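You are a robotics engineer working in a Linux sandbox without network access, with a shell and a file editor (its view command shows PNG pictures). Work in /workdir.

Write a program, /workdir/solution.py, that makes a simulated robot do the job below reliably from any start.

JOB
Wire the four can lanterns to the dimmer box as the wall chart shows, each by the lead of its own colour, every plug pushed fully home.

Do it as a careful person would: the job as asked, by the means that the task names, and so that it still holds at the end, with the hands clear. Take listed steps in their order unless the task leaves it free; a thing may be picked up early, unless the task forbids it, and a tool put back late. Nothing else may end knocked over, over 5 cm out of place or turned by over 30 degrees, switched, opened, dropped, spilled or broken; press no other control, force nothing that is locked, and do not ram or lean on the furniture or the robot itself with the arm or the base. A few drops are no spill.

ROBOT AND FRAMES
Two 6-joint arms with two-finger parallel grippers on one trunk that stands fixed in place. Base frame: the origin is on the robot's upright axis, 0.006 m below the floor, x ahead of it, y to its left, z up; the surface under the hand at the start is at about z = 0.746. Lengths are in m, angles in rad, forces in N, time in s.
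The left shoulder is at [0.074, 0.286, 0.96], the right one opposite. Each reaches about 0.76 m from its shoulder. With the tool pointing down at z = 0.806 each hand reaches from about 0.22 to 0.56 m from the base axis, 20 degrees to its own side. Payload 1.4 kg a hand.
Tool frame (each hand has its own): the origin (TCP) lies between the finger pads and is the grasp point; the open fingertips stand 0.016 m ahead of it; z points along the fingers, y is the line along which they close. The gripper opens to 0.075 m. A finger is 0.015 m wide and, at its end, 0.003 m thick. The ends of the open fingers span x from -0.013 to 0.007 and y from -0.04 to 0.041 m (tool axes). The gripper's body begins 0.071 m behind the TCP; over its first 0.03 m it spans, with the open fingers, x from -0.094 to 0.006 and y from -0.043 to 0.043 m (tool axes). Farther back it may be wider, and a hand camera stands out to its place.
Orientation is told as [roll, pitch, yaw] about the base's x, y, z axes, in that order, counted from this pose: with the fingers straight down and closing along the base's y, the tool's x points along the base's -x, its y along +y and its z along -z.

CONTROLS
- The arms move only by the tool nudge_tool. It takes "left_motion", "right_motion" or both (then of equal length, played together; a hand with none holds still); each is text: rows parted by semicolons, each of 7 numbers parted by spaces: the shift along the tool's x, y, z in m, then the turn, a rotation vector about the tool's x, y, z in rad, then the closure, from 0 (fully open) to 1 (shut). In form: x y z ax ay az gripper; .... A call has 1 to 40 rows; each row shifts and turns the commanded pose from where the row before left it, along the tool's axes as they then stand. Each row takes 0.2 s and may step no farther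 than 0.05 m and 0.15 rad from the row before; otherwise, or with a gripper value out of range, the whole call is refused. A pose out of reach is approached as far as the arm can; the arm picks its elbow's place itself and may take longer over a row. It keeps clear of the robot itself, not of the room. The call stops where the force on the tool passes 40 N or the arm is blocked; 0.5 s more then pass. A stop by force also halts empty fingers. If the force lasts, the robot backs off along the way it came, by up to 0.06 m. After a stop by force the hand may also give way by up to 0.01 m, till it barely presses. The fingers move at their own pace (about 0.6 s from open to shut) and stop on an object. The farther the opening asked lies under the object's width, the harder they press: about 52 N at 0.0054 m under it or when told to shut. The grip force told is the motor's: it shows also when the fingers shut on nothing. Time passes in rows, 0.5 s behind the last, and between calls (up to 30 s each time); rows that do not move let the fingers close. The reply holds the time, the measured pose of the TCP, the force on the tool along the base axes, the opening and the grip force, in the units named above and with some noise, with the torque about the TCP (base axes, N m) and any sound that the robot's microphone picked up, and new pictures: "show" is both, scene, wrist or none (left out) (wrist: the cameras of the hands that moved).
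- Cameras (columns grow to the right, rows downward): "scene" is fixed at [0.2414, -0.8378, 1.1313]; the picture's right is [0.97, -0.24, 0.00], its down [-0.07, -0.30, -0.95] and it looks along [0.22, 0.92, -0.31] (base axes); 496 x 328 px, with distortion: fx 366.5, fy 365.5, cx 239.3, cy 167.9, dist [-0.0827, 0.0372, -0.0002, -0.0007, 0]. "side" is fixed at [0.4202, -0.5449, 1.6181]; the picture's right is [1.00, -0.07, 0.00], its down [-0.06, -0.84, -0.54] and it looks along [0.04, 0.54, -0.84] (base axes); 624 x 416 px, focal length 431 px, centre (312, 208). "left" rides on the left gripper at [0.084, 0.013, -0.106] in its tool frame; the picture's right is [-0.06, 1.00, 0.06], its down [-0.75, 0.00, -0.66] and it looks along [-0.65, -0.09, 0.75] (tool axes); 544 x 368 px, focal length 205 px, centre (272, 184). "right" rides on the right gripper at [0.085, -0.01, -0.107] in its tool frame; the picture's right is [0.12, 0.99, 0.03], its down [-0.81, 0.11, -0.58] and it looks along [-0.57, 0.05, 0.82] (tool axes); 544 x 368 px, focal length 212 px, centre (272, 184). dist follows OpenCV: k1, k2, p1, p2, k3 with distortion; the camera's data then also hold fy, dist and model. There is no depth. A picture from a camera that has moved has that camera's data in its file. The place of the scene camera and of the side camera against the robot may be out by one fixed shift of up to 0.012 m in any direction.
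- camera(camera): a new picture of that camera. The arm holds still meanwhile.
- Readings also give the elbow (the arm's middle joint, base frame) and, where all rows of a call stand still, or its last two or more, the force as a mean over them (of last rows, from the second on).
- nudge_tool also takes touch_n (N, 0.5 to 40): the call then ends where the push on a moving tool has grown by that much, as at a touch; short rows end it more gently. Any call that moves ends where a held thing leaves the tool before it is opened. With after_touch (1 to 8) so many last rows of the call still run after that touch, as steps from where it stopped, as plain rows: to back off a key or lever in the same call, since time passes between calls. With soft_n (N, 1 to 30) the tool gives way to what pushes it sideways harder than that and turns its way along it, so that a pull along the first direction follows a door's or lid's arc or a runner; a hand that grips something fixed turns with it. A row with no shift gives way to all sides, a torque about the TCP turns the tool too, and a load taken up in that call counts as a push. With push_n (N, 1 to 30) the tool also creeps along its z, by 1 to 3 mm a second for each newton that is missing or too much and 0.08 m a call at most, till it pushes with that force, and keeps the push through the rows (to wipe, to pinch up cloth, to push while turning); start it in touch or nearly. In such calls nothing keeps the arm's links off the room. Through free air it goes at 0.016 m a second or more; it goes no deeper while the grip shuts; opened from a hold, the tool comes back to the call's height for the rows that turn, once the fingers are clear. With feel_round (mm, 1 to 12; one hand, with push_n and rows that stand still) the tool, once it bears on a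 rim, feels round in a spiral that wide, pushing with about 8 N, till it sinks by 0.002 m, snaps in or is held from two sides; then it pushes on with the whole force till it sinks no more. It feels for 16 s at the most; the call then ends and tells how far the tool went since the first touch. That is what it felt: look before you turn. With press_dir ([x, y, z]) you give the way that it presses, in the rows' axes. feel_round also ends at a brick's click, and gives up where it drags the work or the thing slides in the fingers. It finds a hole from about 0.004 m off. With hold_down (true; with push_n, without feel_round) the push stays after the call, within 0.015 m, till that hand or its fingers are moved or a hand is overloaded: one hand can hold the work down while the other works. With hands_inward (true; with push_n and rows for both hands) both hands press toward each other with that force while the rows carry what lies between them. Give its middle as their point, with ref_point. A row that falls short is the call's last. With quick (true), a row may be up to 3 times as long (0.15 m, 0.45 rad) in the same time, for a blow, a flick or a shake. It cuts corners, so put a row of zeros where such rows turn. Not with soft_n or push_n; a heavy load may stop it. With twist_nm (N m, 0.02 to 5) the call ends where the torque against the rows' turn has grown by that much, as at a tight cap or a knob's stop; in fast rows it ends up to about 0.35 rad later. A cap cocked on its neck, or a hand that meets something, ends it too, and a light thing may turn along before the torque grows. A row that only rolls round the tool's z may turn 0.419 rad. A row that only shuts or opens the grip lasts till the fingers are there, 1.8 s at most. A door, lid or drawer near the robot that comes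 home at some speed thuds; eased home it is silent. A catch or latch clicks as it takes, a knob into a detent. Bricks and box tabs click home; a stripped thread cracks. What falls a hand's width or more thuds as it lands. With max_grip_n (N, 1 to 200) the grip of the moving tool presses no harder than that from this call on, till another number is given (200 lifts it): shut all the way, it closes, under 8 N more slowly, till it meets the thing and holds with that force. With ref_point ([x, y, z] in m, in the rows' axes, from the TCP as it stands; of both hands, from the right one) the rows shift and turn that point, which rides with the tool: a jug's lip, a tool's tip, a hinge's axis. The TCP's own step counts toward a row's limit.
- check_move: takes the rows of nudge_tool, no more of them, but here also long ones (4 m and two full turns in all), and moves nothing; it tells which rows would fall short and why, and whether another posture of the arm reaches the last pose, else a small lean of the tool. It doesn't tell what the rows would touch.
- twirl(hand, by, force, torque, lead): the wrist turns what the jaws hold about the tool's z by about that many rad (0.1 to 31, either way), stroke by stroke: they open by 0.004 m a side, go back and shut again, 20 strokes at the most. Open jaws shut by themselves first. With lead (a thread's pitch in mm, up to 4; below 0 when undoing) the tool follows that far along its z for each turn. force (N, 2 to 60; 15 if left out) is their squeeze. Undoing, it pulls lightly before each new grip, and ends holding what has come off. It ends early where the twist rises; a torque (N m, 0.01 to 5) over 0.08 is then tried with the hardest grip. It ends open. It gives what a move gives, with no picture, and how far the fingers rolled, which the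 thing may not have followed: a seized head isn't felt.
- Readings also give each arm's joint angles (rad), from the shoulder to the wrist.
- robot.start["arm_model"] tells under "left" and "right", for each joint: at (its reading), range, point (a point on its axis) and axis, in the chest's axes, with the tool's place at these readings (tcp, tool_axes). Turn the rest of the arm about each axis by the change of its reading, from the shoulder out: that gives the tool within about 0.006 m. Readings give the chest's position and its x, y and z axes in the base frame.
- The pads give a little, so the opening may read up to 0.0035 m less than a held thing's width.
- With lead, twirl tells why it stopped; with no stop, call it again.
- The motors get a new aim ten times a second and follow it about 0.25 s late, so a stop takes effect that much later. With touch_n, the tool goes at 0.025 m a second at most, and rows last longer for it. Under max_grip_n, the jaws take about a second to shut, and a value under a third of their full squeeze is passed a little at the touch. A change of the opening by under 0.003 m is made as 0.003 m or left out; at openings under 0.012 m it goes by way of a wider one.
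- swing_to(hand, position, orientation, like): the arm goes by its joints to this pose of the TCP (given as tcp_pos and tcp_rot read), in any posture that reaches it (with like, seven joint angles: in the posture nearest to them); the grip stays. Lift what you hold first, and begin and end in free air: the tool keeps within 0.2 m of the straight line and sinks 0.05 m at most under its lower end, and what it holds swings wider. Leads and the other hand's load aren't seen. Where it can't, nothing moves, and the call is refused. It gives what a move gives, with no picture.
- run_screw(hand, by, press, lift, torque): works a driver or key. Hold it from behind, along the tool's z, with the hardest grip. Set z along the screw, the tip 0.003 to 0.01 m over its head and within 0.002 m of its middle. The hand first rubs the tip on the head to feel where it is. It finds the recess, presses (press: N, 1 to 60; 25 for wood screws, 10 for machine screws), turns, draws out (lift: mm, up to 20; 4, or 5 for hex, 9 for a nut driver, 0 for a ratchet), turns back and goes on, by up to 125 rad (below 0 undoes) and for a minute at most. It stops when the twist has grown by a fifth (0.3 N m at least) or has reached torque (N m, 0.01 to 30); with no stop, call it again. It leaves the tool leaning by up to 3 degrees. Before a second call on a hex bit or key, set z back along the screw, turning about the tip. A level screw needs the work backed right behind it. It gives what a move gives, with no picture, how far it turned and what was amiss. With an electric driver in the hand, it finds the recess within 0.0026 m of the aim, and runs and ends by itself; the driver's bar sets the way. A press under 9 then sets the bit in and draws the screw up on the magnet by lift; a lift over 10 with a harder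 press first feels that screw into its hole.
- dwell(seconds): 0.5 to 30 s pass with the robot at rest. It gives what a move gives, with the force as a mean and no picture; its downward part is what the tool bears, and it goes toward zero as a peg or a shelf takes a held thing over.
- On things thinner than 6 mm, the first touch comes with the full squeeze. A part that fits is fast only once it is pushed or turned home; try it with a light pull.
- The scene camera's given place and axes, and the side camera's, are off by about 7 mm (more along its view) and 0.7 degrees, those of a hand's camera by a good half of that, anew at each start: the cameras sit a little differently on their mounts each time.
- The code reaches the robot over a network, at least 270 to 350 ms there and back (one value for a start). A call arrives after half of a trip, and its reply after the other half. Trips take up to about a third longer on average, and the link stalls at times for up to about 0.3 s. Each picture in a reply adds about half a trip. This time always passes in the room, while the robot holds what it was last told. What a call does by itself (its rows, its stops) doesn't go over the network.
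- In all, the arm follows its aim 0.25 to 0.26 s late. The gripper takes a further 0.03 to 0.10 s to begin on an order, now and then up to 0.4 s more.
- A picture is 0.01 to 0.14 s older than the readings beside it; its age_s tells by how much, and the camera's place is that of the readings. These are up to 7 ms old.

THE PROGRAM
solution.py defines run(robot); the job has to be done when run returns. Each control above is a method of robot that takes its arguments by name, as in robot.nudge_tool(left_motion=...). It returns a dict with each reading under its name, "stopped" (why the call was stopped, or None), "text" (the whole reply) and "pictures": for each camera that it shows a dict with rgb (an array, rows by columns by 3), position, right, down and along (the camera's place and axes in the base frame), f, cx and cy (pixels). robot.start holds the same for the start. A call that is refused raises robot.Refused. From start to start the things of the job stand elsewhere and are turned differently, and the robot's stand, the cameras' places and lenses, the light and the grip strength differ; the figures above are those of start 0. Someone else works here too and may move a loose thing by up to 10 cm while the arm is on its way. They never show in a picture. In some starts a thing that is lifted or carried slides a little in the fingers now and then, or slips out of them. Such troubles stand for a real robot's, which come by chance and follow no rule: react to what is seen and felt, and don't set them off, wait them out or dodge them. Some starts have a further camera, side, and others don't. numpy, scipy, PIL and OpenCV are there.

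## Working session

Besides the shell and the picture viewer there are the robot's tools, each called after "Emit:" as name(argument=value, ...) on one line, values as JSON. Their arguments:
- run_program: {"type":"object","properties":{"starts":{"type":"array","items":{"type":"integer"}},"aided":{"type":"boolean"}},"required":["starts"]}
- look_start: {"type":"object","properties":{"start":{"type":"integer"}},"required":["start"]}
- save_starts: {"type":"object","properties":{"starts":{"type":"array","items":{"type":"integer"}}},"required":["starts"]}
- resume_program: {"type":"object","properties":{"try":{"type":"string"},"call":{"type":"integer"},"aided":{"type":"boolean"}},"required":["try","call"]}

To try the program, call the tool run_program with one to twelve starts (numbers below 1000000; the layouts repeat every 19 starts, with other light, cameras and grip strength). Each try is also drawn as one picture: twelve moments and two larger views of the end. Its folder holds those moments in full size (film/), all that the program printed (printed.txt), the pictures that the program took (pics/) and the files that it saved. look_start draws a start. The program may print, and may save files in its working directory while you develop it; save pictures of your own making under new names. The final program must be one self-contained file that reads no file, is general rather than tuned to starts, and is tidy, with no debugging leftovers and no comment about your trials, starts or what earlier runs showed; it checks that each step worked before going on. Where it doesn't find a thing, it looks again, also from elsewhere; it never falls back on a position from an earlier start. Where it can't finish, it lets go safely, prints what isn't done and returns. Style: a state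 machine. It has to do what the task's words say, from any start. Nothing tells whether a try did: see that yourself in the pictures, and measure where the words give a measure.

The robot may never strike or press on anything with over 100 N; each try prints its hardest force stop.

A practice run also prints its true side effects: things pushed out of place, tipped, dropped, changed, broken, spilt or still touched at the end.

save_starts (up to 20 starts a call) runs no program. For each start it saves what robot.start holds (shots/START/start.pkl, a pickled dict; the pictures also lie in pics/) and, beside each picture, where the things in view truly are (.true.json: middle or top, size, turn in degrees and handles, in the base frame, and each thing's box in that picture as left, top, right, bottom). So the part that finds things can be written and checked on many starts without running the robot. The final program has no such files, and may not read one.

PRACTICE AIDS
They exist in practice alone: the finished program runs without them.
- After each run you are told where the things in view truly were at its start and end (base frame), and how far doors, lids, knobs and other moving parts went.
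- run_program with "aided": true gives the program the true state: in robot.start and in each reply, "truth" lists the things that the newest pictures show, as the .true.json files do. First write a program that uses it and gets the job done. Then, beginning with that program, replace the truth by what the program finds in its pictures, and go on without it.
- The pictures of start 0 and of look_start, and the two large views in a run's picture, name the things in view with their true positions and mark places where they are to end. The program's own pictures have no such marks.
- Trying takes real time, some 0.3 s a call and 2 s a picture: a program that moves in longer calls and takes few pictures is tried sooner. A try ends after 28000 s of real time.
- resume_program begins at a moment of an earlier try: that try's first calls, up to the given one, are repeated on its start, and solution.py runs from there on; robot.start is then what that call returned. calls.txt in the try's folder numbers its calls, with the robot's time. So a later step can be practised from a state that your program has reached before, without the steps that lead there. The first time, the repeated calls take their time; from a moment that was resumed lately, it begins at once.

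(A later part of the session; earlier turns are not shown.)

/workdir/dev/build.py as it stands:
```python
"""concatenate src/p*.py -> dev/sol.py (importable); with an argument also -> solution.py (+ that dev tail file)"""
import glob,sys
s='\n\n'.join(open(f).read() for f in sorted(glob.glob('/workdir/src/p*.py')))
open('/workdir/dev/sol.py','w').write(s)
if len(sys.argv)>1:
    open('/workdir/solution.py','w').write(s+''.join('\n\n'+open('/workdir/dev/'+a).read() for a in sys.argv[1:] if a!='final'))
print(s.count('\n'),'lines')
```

```bash
cd /workdir && ls && ls src dev && wc -l src/*
```

```text
dev
pics
runs
shots
solution.py
src
src_037
src_old
start0
view
dev:
__pycache__
bench.py
build.py
draw.py
ds.py
ed.py
err.py
fit0.pkl
fit0.py
fit1.py
fit2.py
kin.py
last.sh
layouts.py
lg.sh
log.py
maps.py
mont.py
mp.py
mv.py
ov.py
pz.py
resume.pkl
rp.py
scene_0.pkl
scene_1.pkl
scene_10.pkl
scene_11.pkl
scene_12.pkl
scene_13.pkl
scene_14.pkl
scene_15.pkl
scene_16.pkl
scene_17.pkl
scene_18.pkl
scene_2.pkl
scene_3.pkl
scene_4.pkl
scene_5.pkl
scene_6.pkl
scene_7.pkl
scene_8.pkl
scene_9.pkl
seg.sh
sol.py
t1.py
t2.py
t3.py
t_air.py
t_arr.py
t_chart.py
t_chart2.py
t_col.py
t_cov.py
t_fr.py
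t_glance.py
t_hand.py
t_look.py
t_mv.py
t_plan.py
t_survey.py
t_tex.py
t_thin.py
t_tip.py
t_views.py
t_y.py
t_y2.py
tex_front.png
tex_lan.png
tex_top.png
tips.py
truth.py
truth_0.json
truth_1.json
truth_10.json
truth_11.json
truth_12.json
truth_13.json
truth_14.json
truth_15.json
truth_16.json
truth_17.json
truth_18.json
truth_2.json
truth_3.json
truth_4.json
truth_5.json
truth_6.json
truth_7.json
truth_8.json
truth_9.json
x1.py
x1p.py
x2.py
x3.py
x4.py
xl.py
zoom.py

src:
p0_head.py
p1_geometry.py
p2_vision.py
p3_things.py
p4_scene.py
p5_arm.py
p6_planner.py
p7_machine.py
    27 src/p0_head.py
   152 src/p1_geometry.py
   251 src/p2_vision.py
   255 src/p3_things.py
   456 src/p4_scene.py
   131 src/p5_arm.py
   403 src/p6_planner.py
   445 src/p7_machine.py
  2120 total
```

```bash
cd /workdir && cat src/p7_machine.py
```

```text
# ---------------------------------------------------------------- the state machine

# Where the right hand looks from (place, heading, lean); the left hand mirrors them.
REST = ((0.3, -0.43, 0.98), 0.35, 0.15)
OVERVIEWS = (((0.25, -0.21, 0.96), 0, -0.12), ((0.47, -0.24, 0.98), 1.2, 0.2), REST)
MORE_VIEWS = (((0.45, -0.36, 1.04), 0, 0.3), ((0.45, -0.14, 1.04), 0.1, 0.35), ((0.35, -0.13, 0.9), 0.1, 0.6))
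SURVEY_VIEWS = (*MORE_VIEWS[:2], ((0.42, -0.16, 1.0), 0, 0.85), MORE_VIEWS[2], ((0.27, -0.17, 0.97), 0, 0), REST,
                ((0.33, -0.45, 0.92), 0.5, 0.45))
CHART_VIEWS = (((0.44, -0.1, 1.09), 0.05, 1.05), ((0.42, -0.25, 1.07), 0.1, 0.85), ((0.47, -0.05, 1.13), 0.2, 1.25))

# The push on a plug, onward and downward. The downward part keeps the socket's holder from sliding away;
# it grows late, since much of it cocks the plug between the fingers.
PUSHES = np.array([(3, 2), (4.5, 3.5), (6, 7), (8, 7.5), (10, 8.5), (12, 9.5), (14, 12), (16, 16), (18, 19)])
ASIDE = 0.003  # how much farther to one side the pin feels for a hole that it has missed
LAG = 0.015  # how far a lead may hold the hand back before it counts as snagged
SHORT, LOOSE = 0.0045, 0.012  # from what gap on a plug is not home even if it has snapped in, and not in at all
MOST_ERRANDS, MOST_SETBACKS = 45, 25


class State(Enum):
    SURVEY = auto()
    READ_CHART = auto()
    LOOK = auto()
    CHOOSE = auto()
    SHOVE_BOX = auto()
    LIFT_LANTERN = auto()
    PICK = auto()
    REGRIP = auto()
    LINE_UP = auto()
    FIND_HOLE = auto()
    PUSH_HOME = auto()
    BACK_OFF = auto()
    LAY = auto()
    LOWER = auto()
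    LET_GO = auto()
    RECOVER = auto()
    FINISH = auto()


class Wiring:
    """The job. Each state is the method of its name, which checks its step and gives the next state."""

    def __init__(self, robot):
        self.robot, self.scene = robot, Scene(table=0.741)
        self.planner = Planner(self.scene)
        self.arms = {hand: Arm(robot, hand, self.scene) for hand in HANDS}
        self.errand = self.mouth = self.failed = None
        self.gripped = None  # the pose of what is held, in the tool's axes, as it was taken
        self.slides = []  # how far the pictures since have shown it to be from there
        self.snags = Counter()
        self.setbacks = self.errands = self.fruitless = self.misses = self.aside = 0

    def run(self):
        state = State.SURVEY
        while state:
            try:
                state = getattr(self, state.name.lower())()
            except (Setback, self.robot.Refused) as setback:
                print(f"{state.name}: {setback}")
                self.failed, self.setbacks = state, self.setbacks + 1
                state = State.RECOVER if self.setbacks < MOST_SETBACKS + 5 else State.FINISH

    # -- moving and looking

    @property
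    def arm(self):
        return self.arms[self.errand.hand]

    def view(self, arm):
        other = next(one for one in self.arms.values() if one is not arm)
        hulls = arm_hulls(other.hand, other.q, other.opening, self.scene.mounts[other.hand])
        picture = self.robot.camera(camera=arm.hand)["pictures"][arm.hand]
        return self.scene.set_camera(View(picture, arm.hand, arm.readings, arm.opening, hulls))

    def glance(self, loose=None, marks=0):
        """A view from the working hand. What is near must stand as before, the loose thing show so many marks."""
        scene, view = self.scene, self.view(self.arm)
        sightings = scene.track([view], [loose])
        for thing in scene.standing:
            if thing.missing(sightings, 12, 0.4) and length(thing.place - view.eye) < 0.3:
                raise Setback(f"the {thing} has been moved")
        if marks and len(loose.agreed(s for s in sightings if s.noise == MARK_NOISE)) < 2 * marks:
            raise Setback(f"the {loose} does not show its socket")
        return view

    def felt(self, view, pose):
        """A pose seen in the newest view, as the arm's own readings would have it."""
        return self.arm.tool @ np.linalg.inv(view.tool) @ pose

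    def travel(self, arm, pose):
        """Brings an empty hand to a pose by a free way."""
        arm.follow(self.planner.route(arm.hand, arm.q, arm.solve(pose), arm.opening, self.scene.obstacles()), 0.04)

    def viewpoint(self, hand, spot):
        (x, y, z), heading, lean = spot
        return tool_pose((x, -SIDE[hand] * y, z), -SIDE[hand] * heading, lean)

    def in_turn(self):
        """The arms, the one that is more in the other's way first."""
        return sorted(self.arms.values(), key=lambda arm: SIDE[arm.hand] * place_of(arm.tool)[1])

    def tour(self, spots):
        """Each hand in turn takes a picture from each spot and goes back to rest."""
        views = []
        for arm in self.in_turn():
            for spot in spots:
                self.travel(arm, self.viewpoint(arm.hand, spot))
                views.append(self.view(arm))
            self.rest(arm)
        return views

    def rest(self, arm):
        pose = self.viewpoint(arm.hand, REST)
        if length(place_of(pose - arm.tool)) > 0.03:
            self.travel(arm, pose)

    # -- holding

    @property
    def held(self):
        """The pose of what is held, in the tool's axes."""
        rise, pitch = np.median(self.slides[-3:] or [(0, 0)], 0)
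        return self.gripped @ shift(rise * Z) @ turn("y", pitch)

    @property
    def holding(self):
        least, most = self.errand.thing.WIDTHS
        return least < self.arm.opening < most

    def check_hold(self, view=None):
        thing = self.errand.thing
        if not self.holding:
            raise Setback(f"the {thing} is not in the hand")
        if view:
            slide = self.scene.held_plug(view, thing.colour, self.gripped)
            if slide is None:
                raise Setback(f"the {thing} is not held well")
            self.slides.append(slide)

    def close_in(self, pose):
        """Opens the hand, brings it to this pose near the errand's thing, and tells where that is."""
        scene, thing = self.scene, self.errand.thing
        self.arm.set_fingers(self.errand.opening)
        self.travel(self.arm, pose)
        view = self.glance(thing)
        if isinstance(thing, Plug):
            thing.expect(NEARBY)
            scene.close_ups.append(view)
            sightings = scene.refine([view], [*scene.standing, thing], (0.008, 0.004, 0.002))
            if thing.missing(sightings, 0, 0.4) or len(thing.agreed(sightings)) < 6:
                raise Setback(f"the {thing} is not where it was")
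            if thing.sense(view, scene.hidden(view, thing)) < Plug.REVERSED:
                raise Setback(f"the {thing} lies the other way round")
        return self.felt(view, thing.pose)

    def grasp(self, pose, sink):
        """Brings the fingers down astride a plug or a lead, again if they land off it, and shuts them."""
        arm, errand = self.arm, self.errand
        target = shift(-sink * Z) @ pose @ errand.grip
        for _ in range(4):
            arm.move(shift(0.021 * Z) @ target, target, stride=0.01)
            off = errand.grip @ np.linalg.inv(arm.tool) @ pose
            if (abs(place_of(off) - 0.0007 * X) < (0.004, errand.opening / 2 - 0.005, 0.0065)).all():
                break
            target = shift(0.7 * pose[:3, :2] @ place_of(off)[:2]) @ target
        else:
            raise Setback(f"the fingers do not get astride the {errand.thing}")
        self.shut(np.linalg.inv(errand.grip) @ shift(place_of(off) * X) @ turn("y", rotation_of(off)[1]))

    def shut(self, gripped):
        self.gripped, self.slides, self.scene.close_ups = gripped, [], []
        self.arm.set_fingers(0, self.errand.thing.SQUEEZE)
        self.check_hold()

    def carry(self, pose):
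        """Brings what is held to a pose by a free way. A lead that has snagged before gets a harder tug."""
        scene, arm, thing = self.scene, self.arm, self.errand.thing
        floor, tether, lag = 0, None, None
        if not isinstance(thing, Lantern):
            floor, tether, lag = 0.025, scene.lead_from(thing)[-1], LAG * min(1 + self.snags[thing.colour], 4)
        route = self.planner.route(arm.hand, arm.q, arm.solve(pose), arm.opening, scene.obstacles(thing),
                                   apply(self.held, thing.footprint()), floor, tether)
        self.snags[thing.colour] += 1
        arm.follow(route, 0.025, lag)
        self.snags[thing.colour] -= 1
        self.check_hold()

    # -- plugging

    @property
    def tip(self):
        return apply(self.held, Plug.TIP * self.scene.scale * X)

    def reached(self):
        """Where the held plug's tip is, in the axes of the socket's mouth."""
        return apply(np.linalg.inv(self.mouth) @ self.arm.tool, self.tip)

    def in_hole(self, within):
        _, aside, above = self.reached()
        return self.arm.snapped or above < 0.012 and np.hypot(aside, min(0, above)) < within

    def plug_at(self, ahead, above=0.0, twist=0.0):
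        """The tool's pose that brings the held plug's tip so far ahead of and above the socket's mouth."""
        plug = plug_before(self.mouth, self.scene.scale, ahead, above, self.errand.roll + twist)
        return plug @ np.linalg.inv(self.held)

    def twist(self, before, after):
        """Rolls the plug to and fro where it is, while the push on it goes from one value to another."""
        ahead, *off = self.reached()
        poses = shift(self.mouth[:3, 1:3] @ off) @ self.plug_at(ahead, 0, TWIST * np.sin(np.arange(19) * np.pi / 3))
        pushes = before + np.outer(np.arange(1, 20).clip(0, 4) / 4, after - before)
        self.arm.press(poses, self.tip, pushes @ [self.mouth[:3, 0], -Z])

    # -- the states

    def survey(self):
        scene = self.scene
        firsts = {hand: View(self.robot.start["pictures"][hand], hand, arm.readings, arm.opening, [])
                  for hand, arm in self.arms.items() if hand not in scene.mounts}
        scene.mounts.update({hand: first.mount for hand, first in firsts.items()})
        for arm in self.in_turn() if firsts else ():
            arm.reset_aim()
            self.rest(arm)
            scene.mounts[arm.hand] = true_mount([firsts[arm.hand], self.view(arm)])
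            arm.set_fingers(0)
        if not scene.survey(self.tour(SURVEY_VIEWS)):
            raise Setback("the lanterns and the box were not all found")
        return State.LOOK if scene.chart else State.READ_CHART

    def read_chart(self):
        votes = np.zeros((4, 4))
        for spot in CHART_VIEWS:
            votes += sum(chart_votes(view, self.scene.table) for view in self.tour([spot]))
            (second, _), (first, order) = sorted((votes[range(4), order].sum(), order)
                                                 for order in itertools.permutations(range(4)))[-2:]
            if first > second + 0.3:
                self.scene.chart = {colour: place + 1 for colour, place in zip(COLOURS, order)}
                print("The chart shows these outlets:", self.scene.chart)
                return State.LOOK
        raise Setback("the chart could not be read")

    def look(self):
        scene, views = self.scene, []
        for spots in (OVERVIEWS, MORE_VIEWS):
            views += self.tour(spots)
            settled, gaps = scene.update(views), scene.gaps(views)
            scene.seated = [socket for socket, gap in gaps.items() if gap < LOOSE]
            scene.shallow = {socket: gaps[socket] for socket in scene.seated
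                             if gaps[socket] > (SHORT if socket in scene.snapped else 0)}
            scene.spot_plugs(views)
            doubt = self.failed or self.fruitless or scene.shallow or len(scene.seated) < len(gaps)
            if settled and not doubt and len(scene.plugs) == len(scene.pending):
                break
        scene.trace_leads(views)
        for arm in self.arms.values():
            arm.reset_aim()
        self.failed = None
        return State.CHOOSE

    def choose(self):
        scene = self.scene
        if not (scene.pending or scene.shallow) or self.errands >= MOST_ERRANDS or self.setbacks >= MOST_SETBACKS:
            return State.FINISH
        self.errand = self.planner.next_errand()
        if not self.errand:
            self.fruitless += 1
            return State.LOOK if self.fruitless < 3 else State.FINISH
        self.errands += 1
        self.fruitless = self.misses = self.aside = 0
        if self.errand.thing in scene.standing:
            return State.SHOVE_BOX if self.errand.thing is scene.box else State.LIFT_LANTERN
        return State.REGRIP if self.errand.socket in scene.seated else State.PICK

    def shove_box(self):
        """Presses the fingertips on the box's front, raises that over the leads and slides the box back."""
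        arm, box, grip = self.arm, self.errand.thing, self.errand.grip
        self.planner.failures[box.colour] += 1
        far, pose = length(place_of(self.errand.goal) - box.place), self.close_in(box.pose @ BOX_APPROACH @ grip)
        arm.move(pose @ shift(-0.005 * X) @ grip, pose @ shift(0.003 * X) @ grip)
        path = [(0, 0, 0), *np.linspace(0 * Z, 0.012 * Z, 5), *np.linspace(0.012 * Z, (far, 0, 0.012), 12)]
        for push in (6, 9, 12):
            arm.press(pose @ shift(path) @ grip, FINGERTIPS, push * pose[:3, 0] + 2 * Z)
            path, ahead = path[-1:], place_of(np.linalg.inv(pose) @ arm.tool @ np.linalg.inv(grip))[0]
            if ahead > far - 0.002:
                break
        arm.move(pose @ shift(ahead * X) @ grip, pose @ shift((ahead - 0.025) * X) @ grip, stride=0.005)
        return State.LOOK

    def lift_lantern(self):
        arm, lantern, grip = self.arm, self.errand.thing, self.errand.grip
        self.planner.failures[lantern.colour] += 0.5
        pose = self.close_in(lantern.pose @ grip @ CAN_APPROACH)
        arm.move(pose @ grip @ shift(-0.05 * Z), pose @ grip)
        self.shut(np.linalg.inv(grip))
        self.gripped = np.linalg.inv(arm.tool) @ pose
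        arm.bear(Lantern.WEIGHT)
        arm.move(shift(LIFT * Z) @ pose @ np.linalg.inv(self.held), stride=0.01)
        self.check_hold()
        return State.LAY

    def pick(self):
        arm, errand, thing = self.arm, self.errand, self.errand.thing
        attempt = thing.whereabouts, arm.hand
        self.planner.failures[attempt] += 0.5
        pose = self.close_in(shift(HOVER * Z) @ thing.pose @ errand.skew @ errand.grip)
        self.grasp(level(place_of(pose), heading_of(pose)) @ errand.skew, sink=0.004)
        arm.move(shift(HOVER * Z) @ arm.tool, stride=0.02)
        self.check_hold(self.view(arm) if errand.socket else None)
        if not errand.socket:
            return State.LAY
        cost, roll = self.planner.entry(errand.socket, arm.hand, np.linalg.inv(self.held), thing)
        if np.isfinite(cost):
            errand.roll = roll
        elif length(rotation_of(self.held @ errand.grip)) > 0.15:
            raise Setback(f"the {thing} sits too awry in the hand")
        self.planner.failures[attempt] -= 0.5
        return State.LINE_UP

    def regrip(self):
        scene, errand, socket = self.scene, self.errand, self.errand.socket
        self.planner.failures[socket, errand.hand] += 0.5
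        pose = self.close_in(shift(HOVER * Z) @ errand.thing.pose @ errand.grip @ shift(-0.02 * Z))
        self.mouth = pose @ np.linalg.inv(errand.thing.pose) @ scene.socket_pose(socket)
        self.grasp(level(place_of(pose), heading_of(self.mouth)) @ turn("x", errand.roll), sink=0)
        return State.PUSH_HOME

    def line_up(self):
        scene, arm, socket = self.scene, self.arm, self.errand.socket
        self.planner.failures[socket, arm.hand] += 0.15
        self.mouth, off = scene.socket_pose(socket), np.zeros(3)
        marks = 2 if socket.on_box else self.planner.failures[socket, arm.hand] < 0.2
        for stop in APPROACH:
            first = stop is APPROACH[0]
            (self.carry if first else arm.move)(self.plug_at(*stop))
            view = self.glance(scene.holder(socket), marks) if first else self.glance()
            self.check_hold(view)
            off = scene.socket_seen(view, socket, off)
            self.mouth = self.felt(view, shift(off) @ scene.socket_pose(socket)) @ shift(self.aside * Y)
        return State.FIND_HOLE

    def find_hole(self):
        """Draws the pin down the socket's face, swaying it lightly, so that it catches in the hole."""
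        sway = np.append(np.resize([2.3, 2.3, -2.3, -2.3], 23), 0)
        self.arm.snapped = False
        self.scene.snapped.discard(self.errand.socket)
        self.arm.move(self.plug_at(0.002, 0.007))
        self.arm.press(self.plug_at(0, np.linspace(0.007, -0.011, len(sway))), self.tip,
                       PUSHES[0, 0] * self.mouth[:3, 0] + np.outer(sway, self.mouth[:3, 1]))
        if self.in_hole(0.006):
            self.twist(*PUSHES[:2])
        return State.PUSH_HOME if self.in_hole(0.006) else State.BACK_OFF

    def push_home(self):
        """Pushes ever harder till the plug snaps in, and once more so that it is fully home, or till its holder slides."""
        scene, arm, socket = self.scene, self.arm, self.errand.socket
        scene.rolls[socket] = self.errand.roll + np.pi / 4 * (arm.opening > Plug.ON_EDGE)
        start = self.reached()[0]
        for before, after in itertools.pairwise(PUSHES[1:]):
            snapped = arm.snapped
            self.twist(before, after)
            if not (self.in_hole(0.013) or socket in scene.seated):
                del scene.rolls[socket]
                return State.BACK_OFF
            if snapped or self.reached()[0] > start + 0.014:
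                break
        return State.LET_GO

    def back_off(self):
        arm = self.arm
        arm.bear(0)
        ahead, *off = self.reached()
        poses = self.plug_at(ahead - np.arange(1, 7) * 0.004, 0, np.resize([TWIST, -TWIST, 0], 6))
        arm.move(*shift(self.mouth[:3, 1:3] @ off) @ poses)
        self.misses, self.aside = self.misses + 1, -ASIDE * np.sign(self.aside or off[0])
        if self.misses == 3:
            raise Setback(f"the {self.errand.thing} does not find its socket")
        return State.LINE_UP

    def lay(self):
        thing = self.errand.thing
        pose = self.errand.goal @ np.linalg.inv(self.held)
        self.carry(shift((LIFT if isinstance(thing, Lantern) else HOVER) * Z) @ pose)
        self.arm.move(shift(-0.005 * Z) @ pose, stride=0.01)
        return State.LET_GO

    def lower(self):
        """Brings what is held straight down as far as there is room."""
        scene, arm, thing = self.scene, self.arm, self.errand.thing
        drop = place_of(arm.tool @ self.held)[2] - scene.table - thing.rest + 0.004
        q = inverse(arm.hand, raised(np.linspace(0, -drop, 30), arm.tool)[:, 0])
        room = self.planner.room(arm.hand, q, arm.opening, scene.obstacles(thing), apply(self.held, thing.footprint()))
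        arm.follow(q[np.minimum.accumulate(room) >= min(room[0], 0)], 0.015)
        return State.LET_GO

    def let_go(self):
        scene, arm, thing = self.scene, self.arm, self.errand.thing
        holding = self.holding
        if arm.snapped:
            scene.snapped.add(self.errand.socket)
        arm.snapped = False
        arm.bear(0)
        pose, self.gripped = arm.tool @ self.held, None
        if holding:
            thing.pose = level((*place_of(pose)[:2], scene.table + thing.rest), heading_of(pose))
        scene.plugs = [plug for plug in scene.plugs if plug is not thing]
        if isinstance(thing, Lantern):
            arm.set_fingers(WIDEST)
            arm.move(arm.tool @ CAN_APPROACH)
        else:
            arm.set_fingers(RELEASE)
            arm.move(shift(0.02 * Z) @ arm.tool @ shift(-0.015 * Z))
        return State.LOOK

    def recover(self):
        """Frees the hand: a plug is left in its socket, all else is laid where it can be taken again."""
        scene, errand = self.scene, self.errand
        for arm in (arm for arm in self.arms.values() if not arm.weight):
            arm.reset_aim()
        if self.gripped is None:
            return State.FINISH if self.setbacks >= MOST_SETBACKS else State.LOOK if scene.chart else State.SURVEY
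        if errand.socket in scene.seated or self.failed in (State.PUSH_HOME, State.LOWER, State.LET_GO) or self.arm.opening < Piece.WIDTHS[0]:
            return State.LET_GO
        if self.failed in (State.PICK, State.LAY) or not self.holding or not errand.socket:
            return State.LOWER
        scene.leads[errand.thing.colour] = scene.drape(errand.thing, self.arm.tool @ self.held)
        source, errand.thing.pose = errand.thing.pose, self.arm.tool @ self.held
        berth = self.planner.carrying([errand], *self.planner.berths(errand.thing))
        self.errand = berth or replace(errand, goal=source, socket=None)
        return State.LAY

    def finish(self):
        for arm in self.in_turn():
            try:
                arm.set_fingers(max(RELEASE, min(arm.opening + 0.015, WIDEST)))
                self.rest(arm)
            except (Setback, self.robot.Refused) as setback:
                print(f"The {arm.hand} hand is not clear: {setback}")
        for socket in (*self.scene.pending, *self.scene.shallow):
            print(f"Not done: the {socket.colour} lead is not home in the {'box' if socket.on_box else 'lantern'}.")
        if not (self.scene.pending or self.scene.shallow):
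            print("All four lanterns are wired.")


def run(robot):
    Wiring(robot).run()
```

```bash
cd /workdir && python3 dev/build.py log.py && cat dev/log.py && wc -l solution.py
```

```text
2134 lines
# ---- dev logging tail
import os,sys,time,pickle,traceback,copy
os.environ['OMP_NUM_THREADS']='1'; cv2.setNumThreads(1)
np.set_printoptions(precision=1,suppress=True,linewidth=200)
class Spy:
    def __init__(s,r): s.r=r; s.start=r.start; s.Refused=r.Refused; s.n=0; s.t=0; s.truth=r.start.get('truth')
    def __getattr__(s,name):
        def call(**k):
            s.n+=1; r=getattr(s.r,name)(**k); s.t=r.get('time_s',s.t)
            if name=='camera':
                s.truth=r.get('truth'); TRUTH[s.n]=s.truth
            for l in r['text'].split('\n'):
                if l.startswith(('heard','stopped')) or 'out of reach' in l: print('   !',s.n,l[:250])
            return r
        return call
MOVES=[]; TRUTH={}
def hook(cls,name,after=None,before=None):
    f=getattr(cls,name)
    def g(self,*a,**k):
        b=before(self,*a,**k) if before else None
        r=f(self,*a,**k)
        try: after and after(self,r,b,*a,**k)
        except Exception as e: print('hook error',name,e)
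        return r
    setattr(cls,name,g)
def desc(t): return f'{t} {np.round(t.place[:2]*1000).astype(int)} {np.degrees(t.heading):.0f}'
def sk(s): return s.colour[0]+'LB'[s.on_box]
def snapshot(W):
    S=copy.copy(W.scene); S.close_ups=[]
    D={k:v for k,v in W.__dict__.items() if k not in('robot','scene','planner','arms','views')}
    D.update(scene=S,planner={k:v for k,v in W.planner.__dict__.items() if k not in('scene','lanes','hindrances')},arms={h:{k:v for k,v in a.__dict__.items() if k not in('robot','scene')} for h,a in W.arms.items()})
    return D
def state_in(name):
    def before(W):
        print(f'[{W.robot.n}] t{W.robot.t:.0f} r{time.time()-T0:.0f} {name}')
        if name in('choose','look','finish','line_up','recover'): pickle.dump(snapshot(W),open(f'snap_{W.robot.n}.pkl','wb'))
    return before
def chosen(W,r,b):
    e=W.errand
    if e and r!=State.FINISH: print(' =>',W.robot.n,e.hand,desc(e.thing),'->',sk(e.socket) if e.socket else (np.round(place_of(e.goal)[:2]*1000).tolist(),round(np.degrees(heading_of(e.goal)))),f'cost {e.cost:.2f} lean {np.arccos(-e.grip[2,2]):.2f} hd {np.degrees(np.arctan2(-e.grip[0,1],e.grip[1,1])):.0f} roll {e.roll} open {e.opening}'+(f' skew {rotation_of(e.skew)}' if e.skew is not None and abs(rotation_of(e.skew)).max()>.01 else ''))
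def install():
    import types
    m=types.ModuleType('sol'); m.__dict__.update(globals()); sys.modules['sol']=m
    for v in list(globals().values()):
        if isinstance(v,type) and v.__module__==__name__: v.__module__='sol'
    for st in State: hook(Wiring,st.name.lower(),before=state_in(st.name.lower()))
    hook(Wiring,'choose',after=chosen)
    hook(Arm,'take',after=lambda a,r,b,reply:MOVES.append((a.hand,a.robot.n,None,None,a.readings,getattr(a,'command',None),a.opening,a.force)))
    hook(Wiring,'shut',after=lambda W,r,b,g:print(f'    shut [{W.robot.n}]',place_of(W.errand.grip@g)[:1]*1000,'w',W.arm.opening))
    def held(W,r,b,view=None):
        if view: print(f'    held [{W.robot.n}] {W.slides[-1][0]*1000:.1f} {np.degrees(W.slides[-1][1]):.1f} w',W.arm.opening)
    hook(Wiring,'check_hold',after=held)
    hook(Wiring,'carry',after=lambda W,r,b,p:print(f'    carry [{W.robot.n}] lag',place_of(W.arm.tool-p)*1000))
    hook(Wiring,'find_hole',before=lambda W:print('    from',W.reached()*1000))
    hook(Wiring,'in_hole',after=lambda W,r,b,w:print(f'    tip [{W.robot.n}]',W.reached()*1000,'' if r else 'MISS'))
    hook(Wiring,'twist',before=lambda W,*a:W.reached(),after=lambda W,r,b,f,g:print(f'    twist',g,'d',(W.reached()-b)*1000,'F',W.arm.force@W.mouth[:3,:3]))
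    hook(Scene,'gaps',after=lambda S,r,b,v:print('    gaps',len(v),' '.join(f'{sk(s)} {g*1000:.1f}' for s,g in r.items())))
    hook(Scene,'spot_plugs',after=lambda S,r,b,v:len(S.plugs)!=len(S.pending) and print('    plugs',len(v),''.join(p.colour[0] for p in S.plugs),'of',''.join(s.colour[0] for s in S.pending)))
    def upd(S,r,b,views):
        o=[f'{t.colour} {(t.place-place_of(p))[:2]*1000} {np.degrees(wrap(t.heading-heading_of(p))):.0f}' for t,p in zip(S.standing,b) if length(t.place-place_of(p))>.006 or abs(wrap(t.heading-heading_of(p)))>.08]
        if o: print('    update',len(views),o,r)
    hook(Scene,'update',before=lambda S,v:[t.pose for t in S.standing],after=upd)
    hook(Wiring,'glance',before=lambda W,*a:[t.pose for t in W.scene.standing],after=lambda W,r,b,*a:upd(W.scene,'',b,[r]))
def restore(W,f):
    D=pickle.load(open(f,'rb')); S=D.pop('scene')
    W.scene.__dict__.update(S.__dict__); W.planner.__dict__.update(D.pop('planner'))
    for h,a in D.pop('arms').items(): W.arms[h].__dict__.update(a)
    W.__dict__.update(D); W.robot.n=int(f.split('_')[-1][:-4])
def body(W): W.run()
MOST_SETBACKS=5; MOST_ERRANDS=20
def run(robot):
    global T0; T0=time.time(); install()
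    o=sys.stdout; sys.stdout=open('out.txt','w',buffering=1)
    try: W=Wiring(Spy(robot)); body(W)
    except Exception: traceback.print_exc(file=sys.stdout); print('CRASH',file=o)
    finally: pickle.dump(MOVES,open('moves.pkl','wb')); pickle.dump(TRUTH,open('truth.pkl','wb')); sys.stdout=o
    print('seated',len(W.scene.seated),'errands',W.errands,'setbacks',W.setbacks)
2213 solution.py
```

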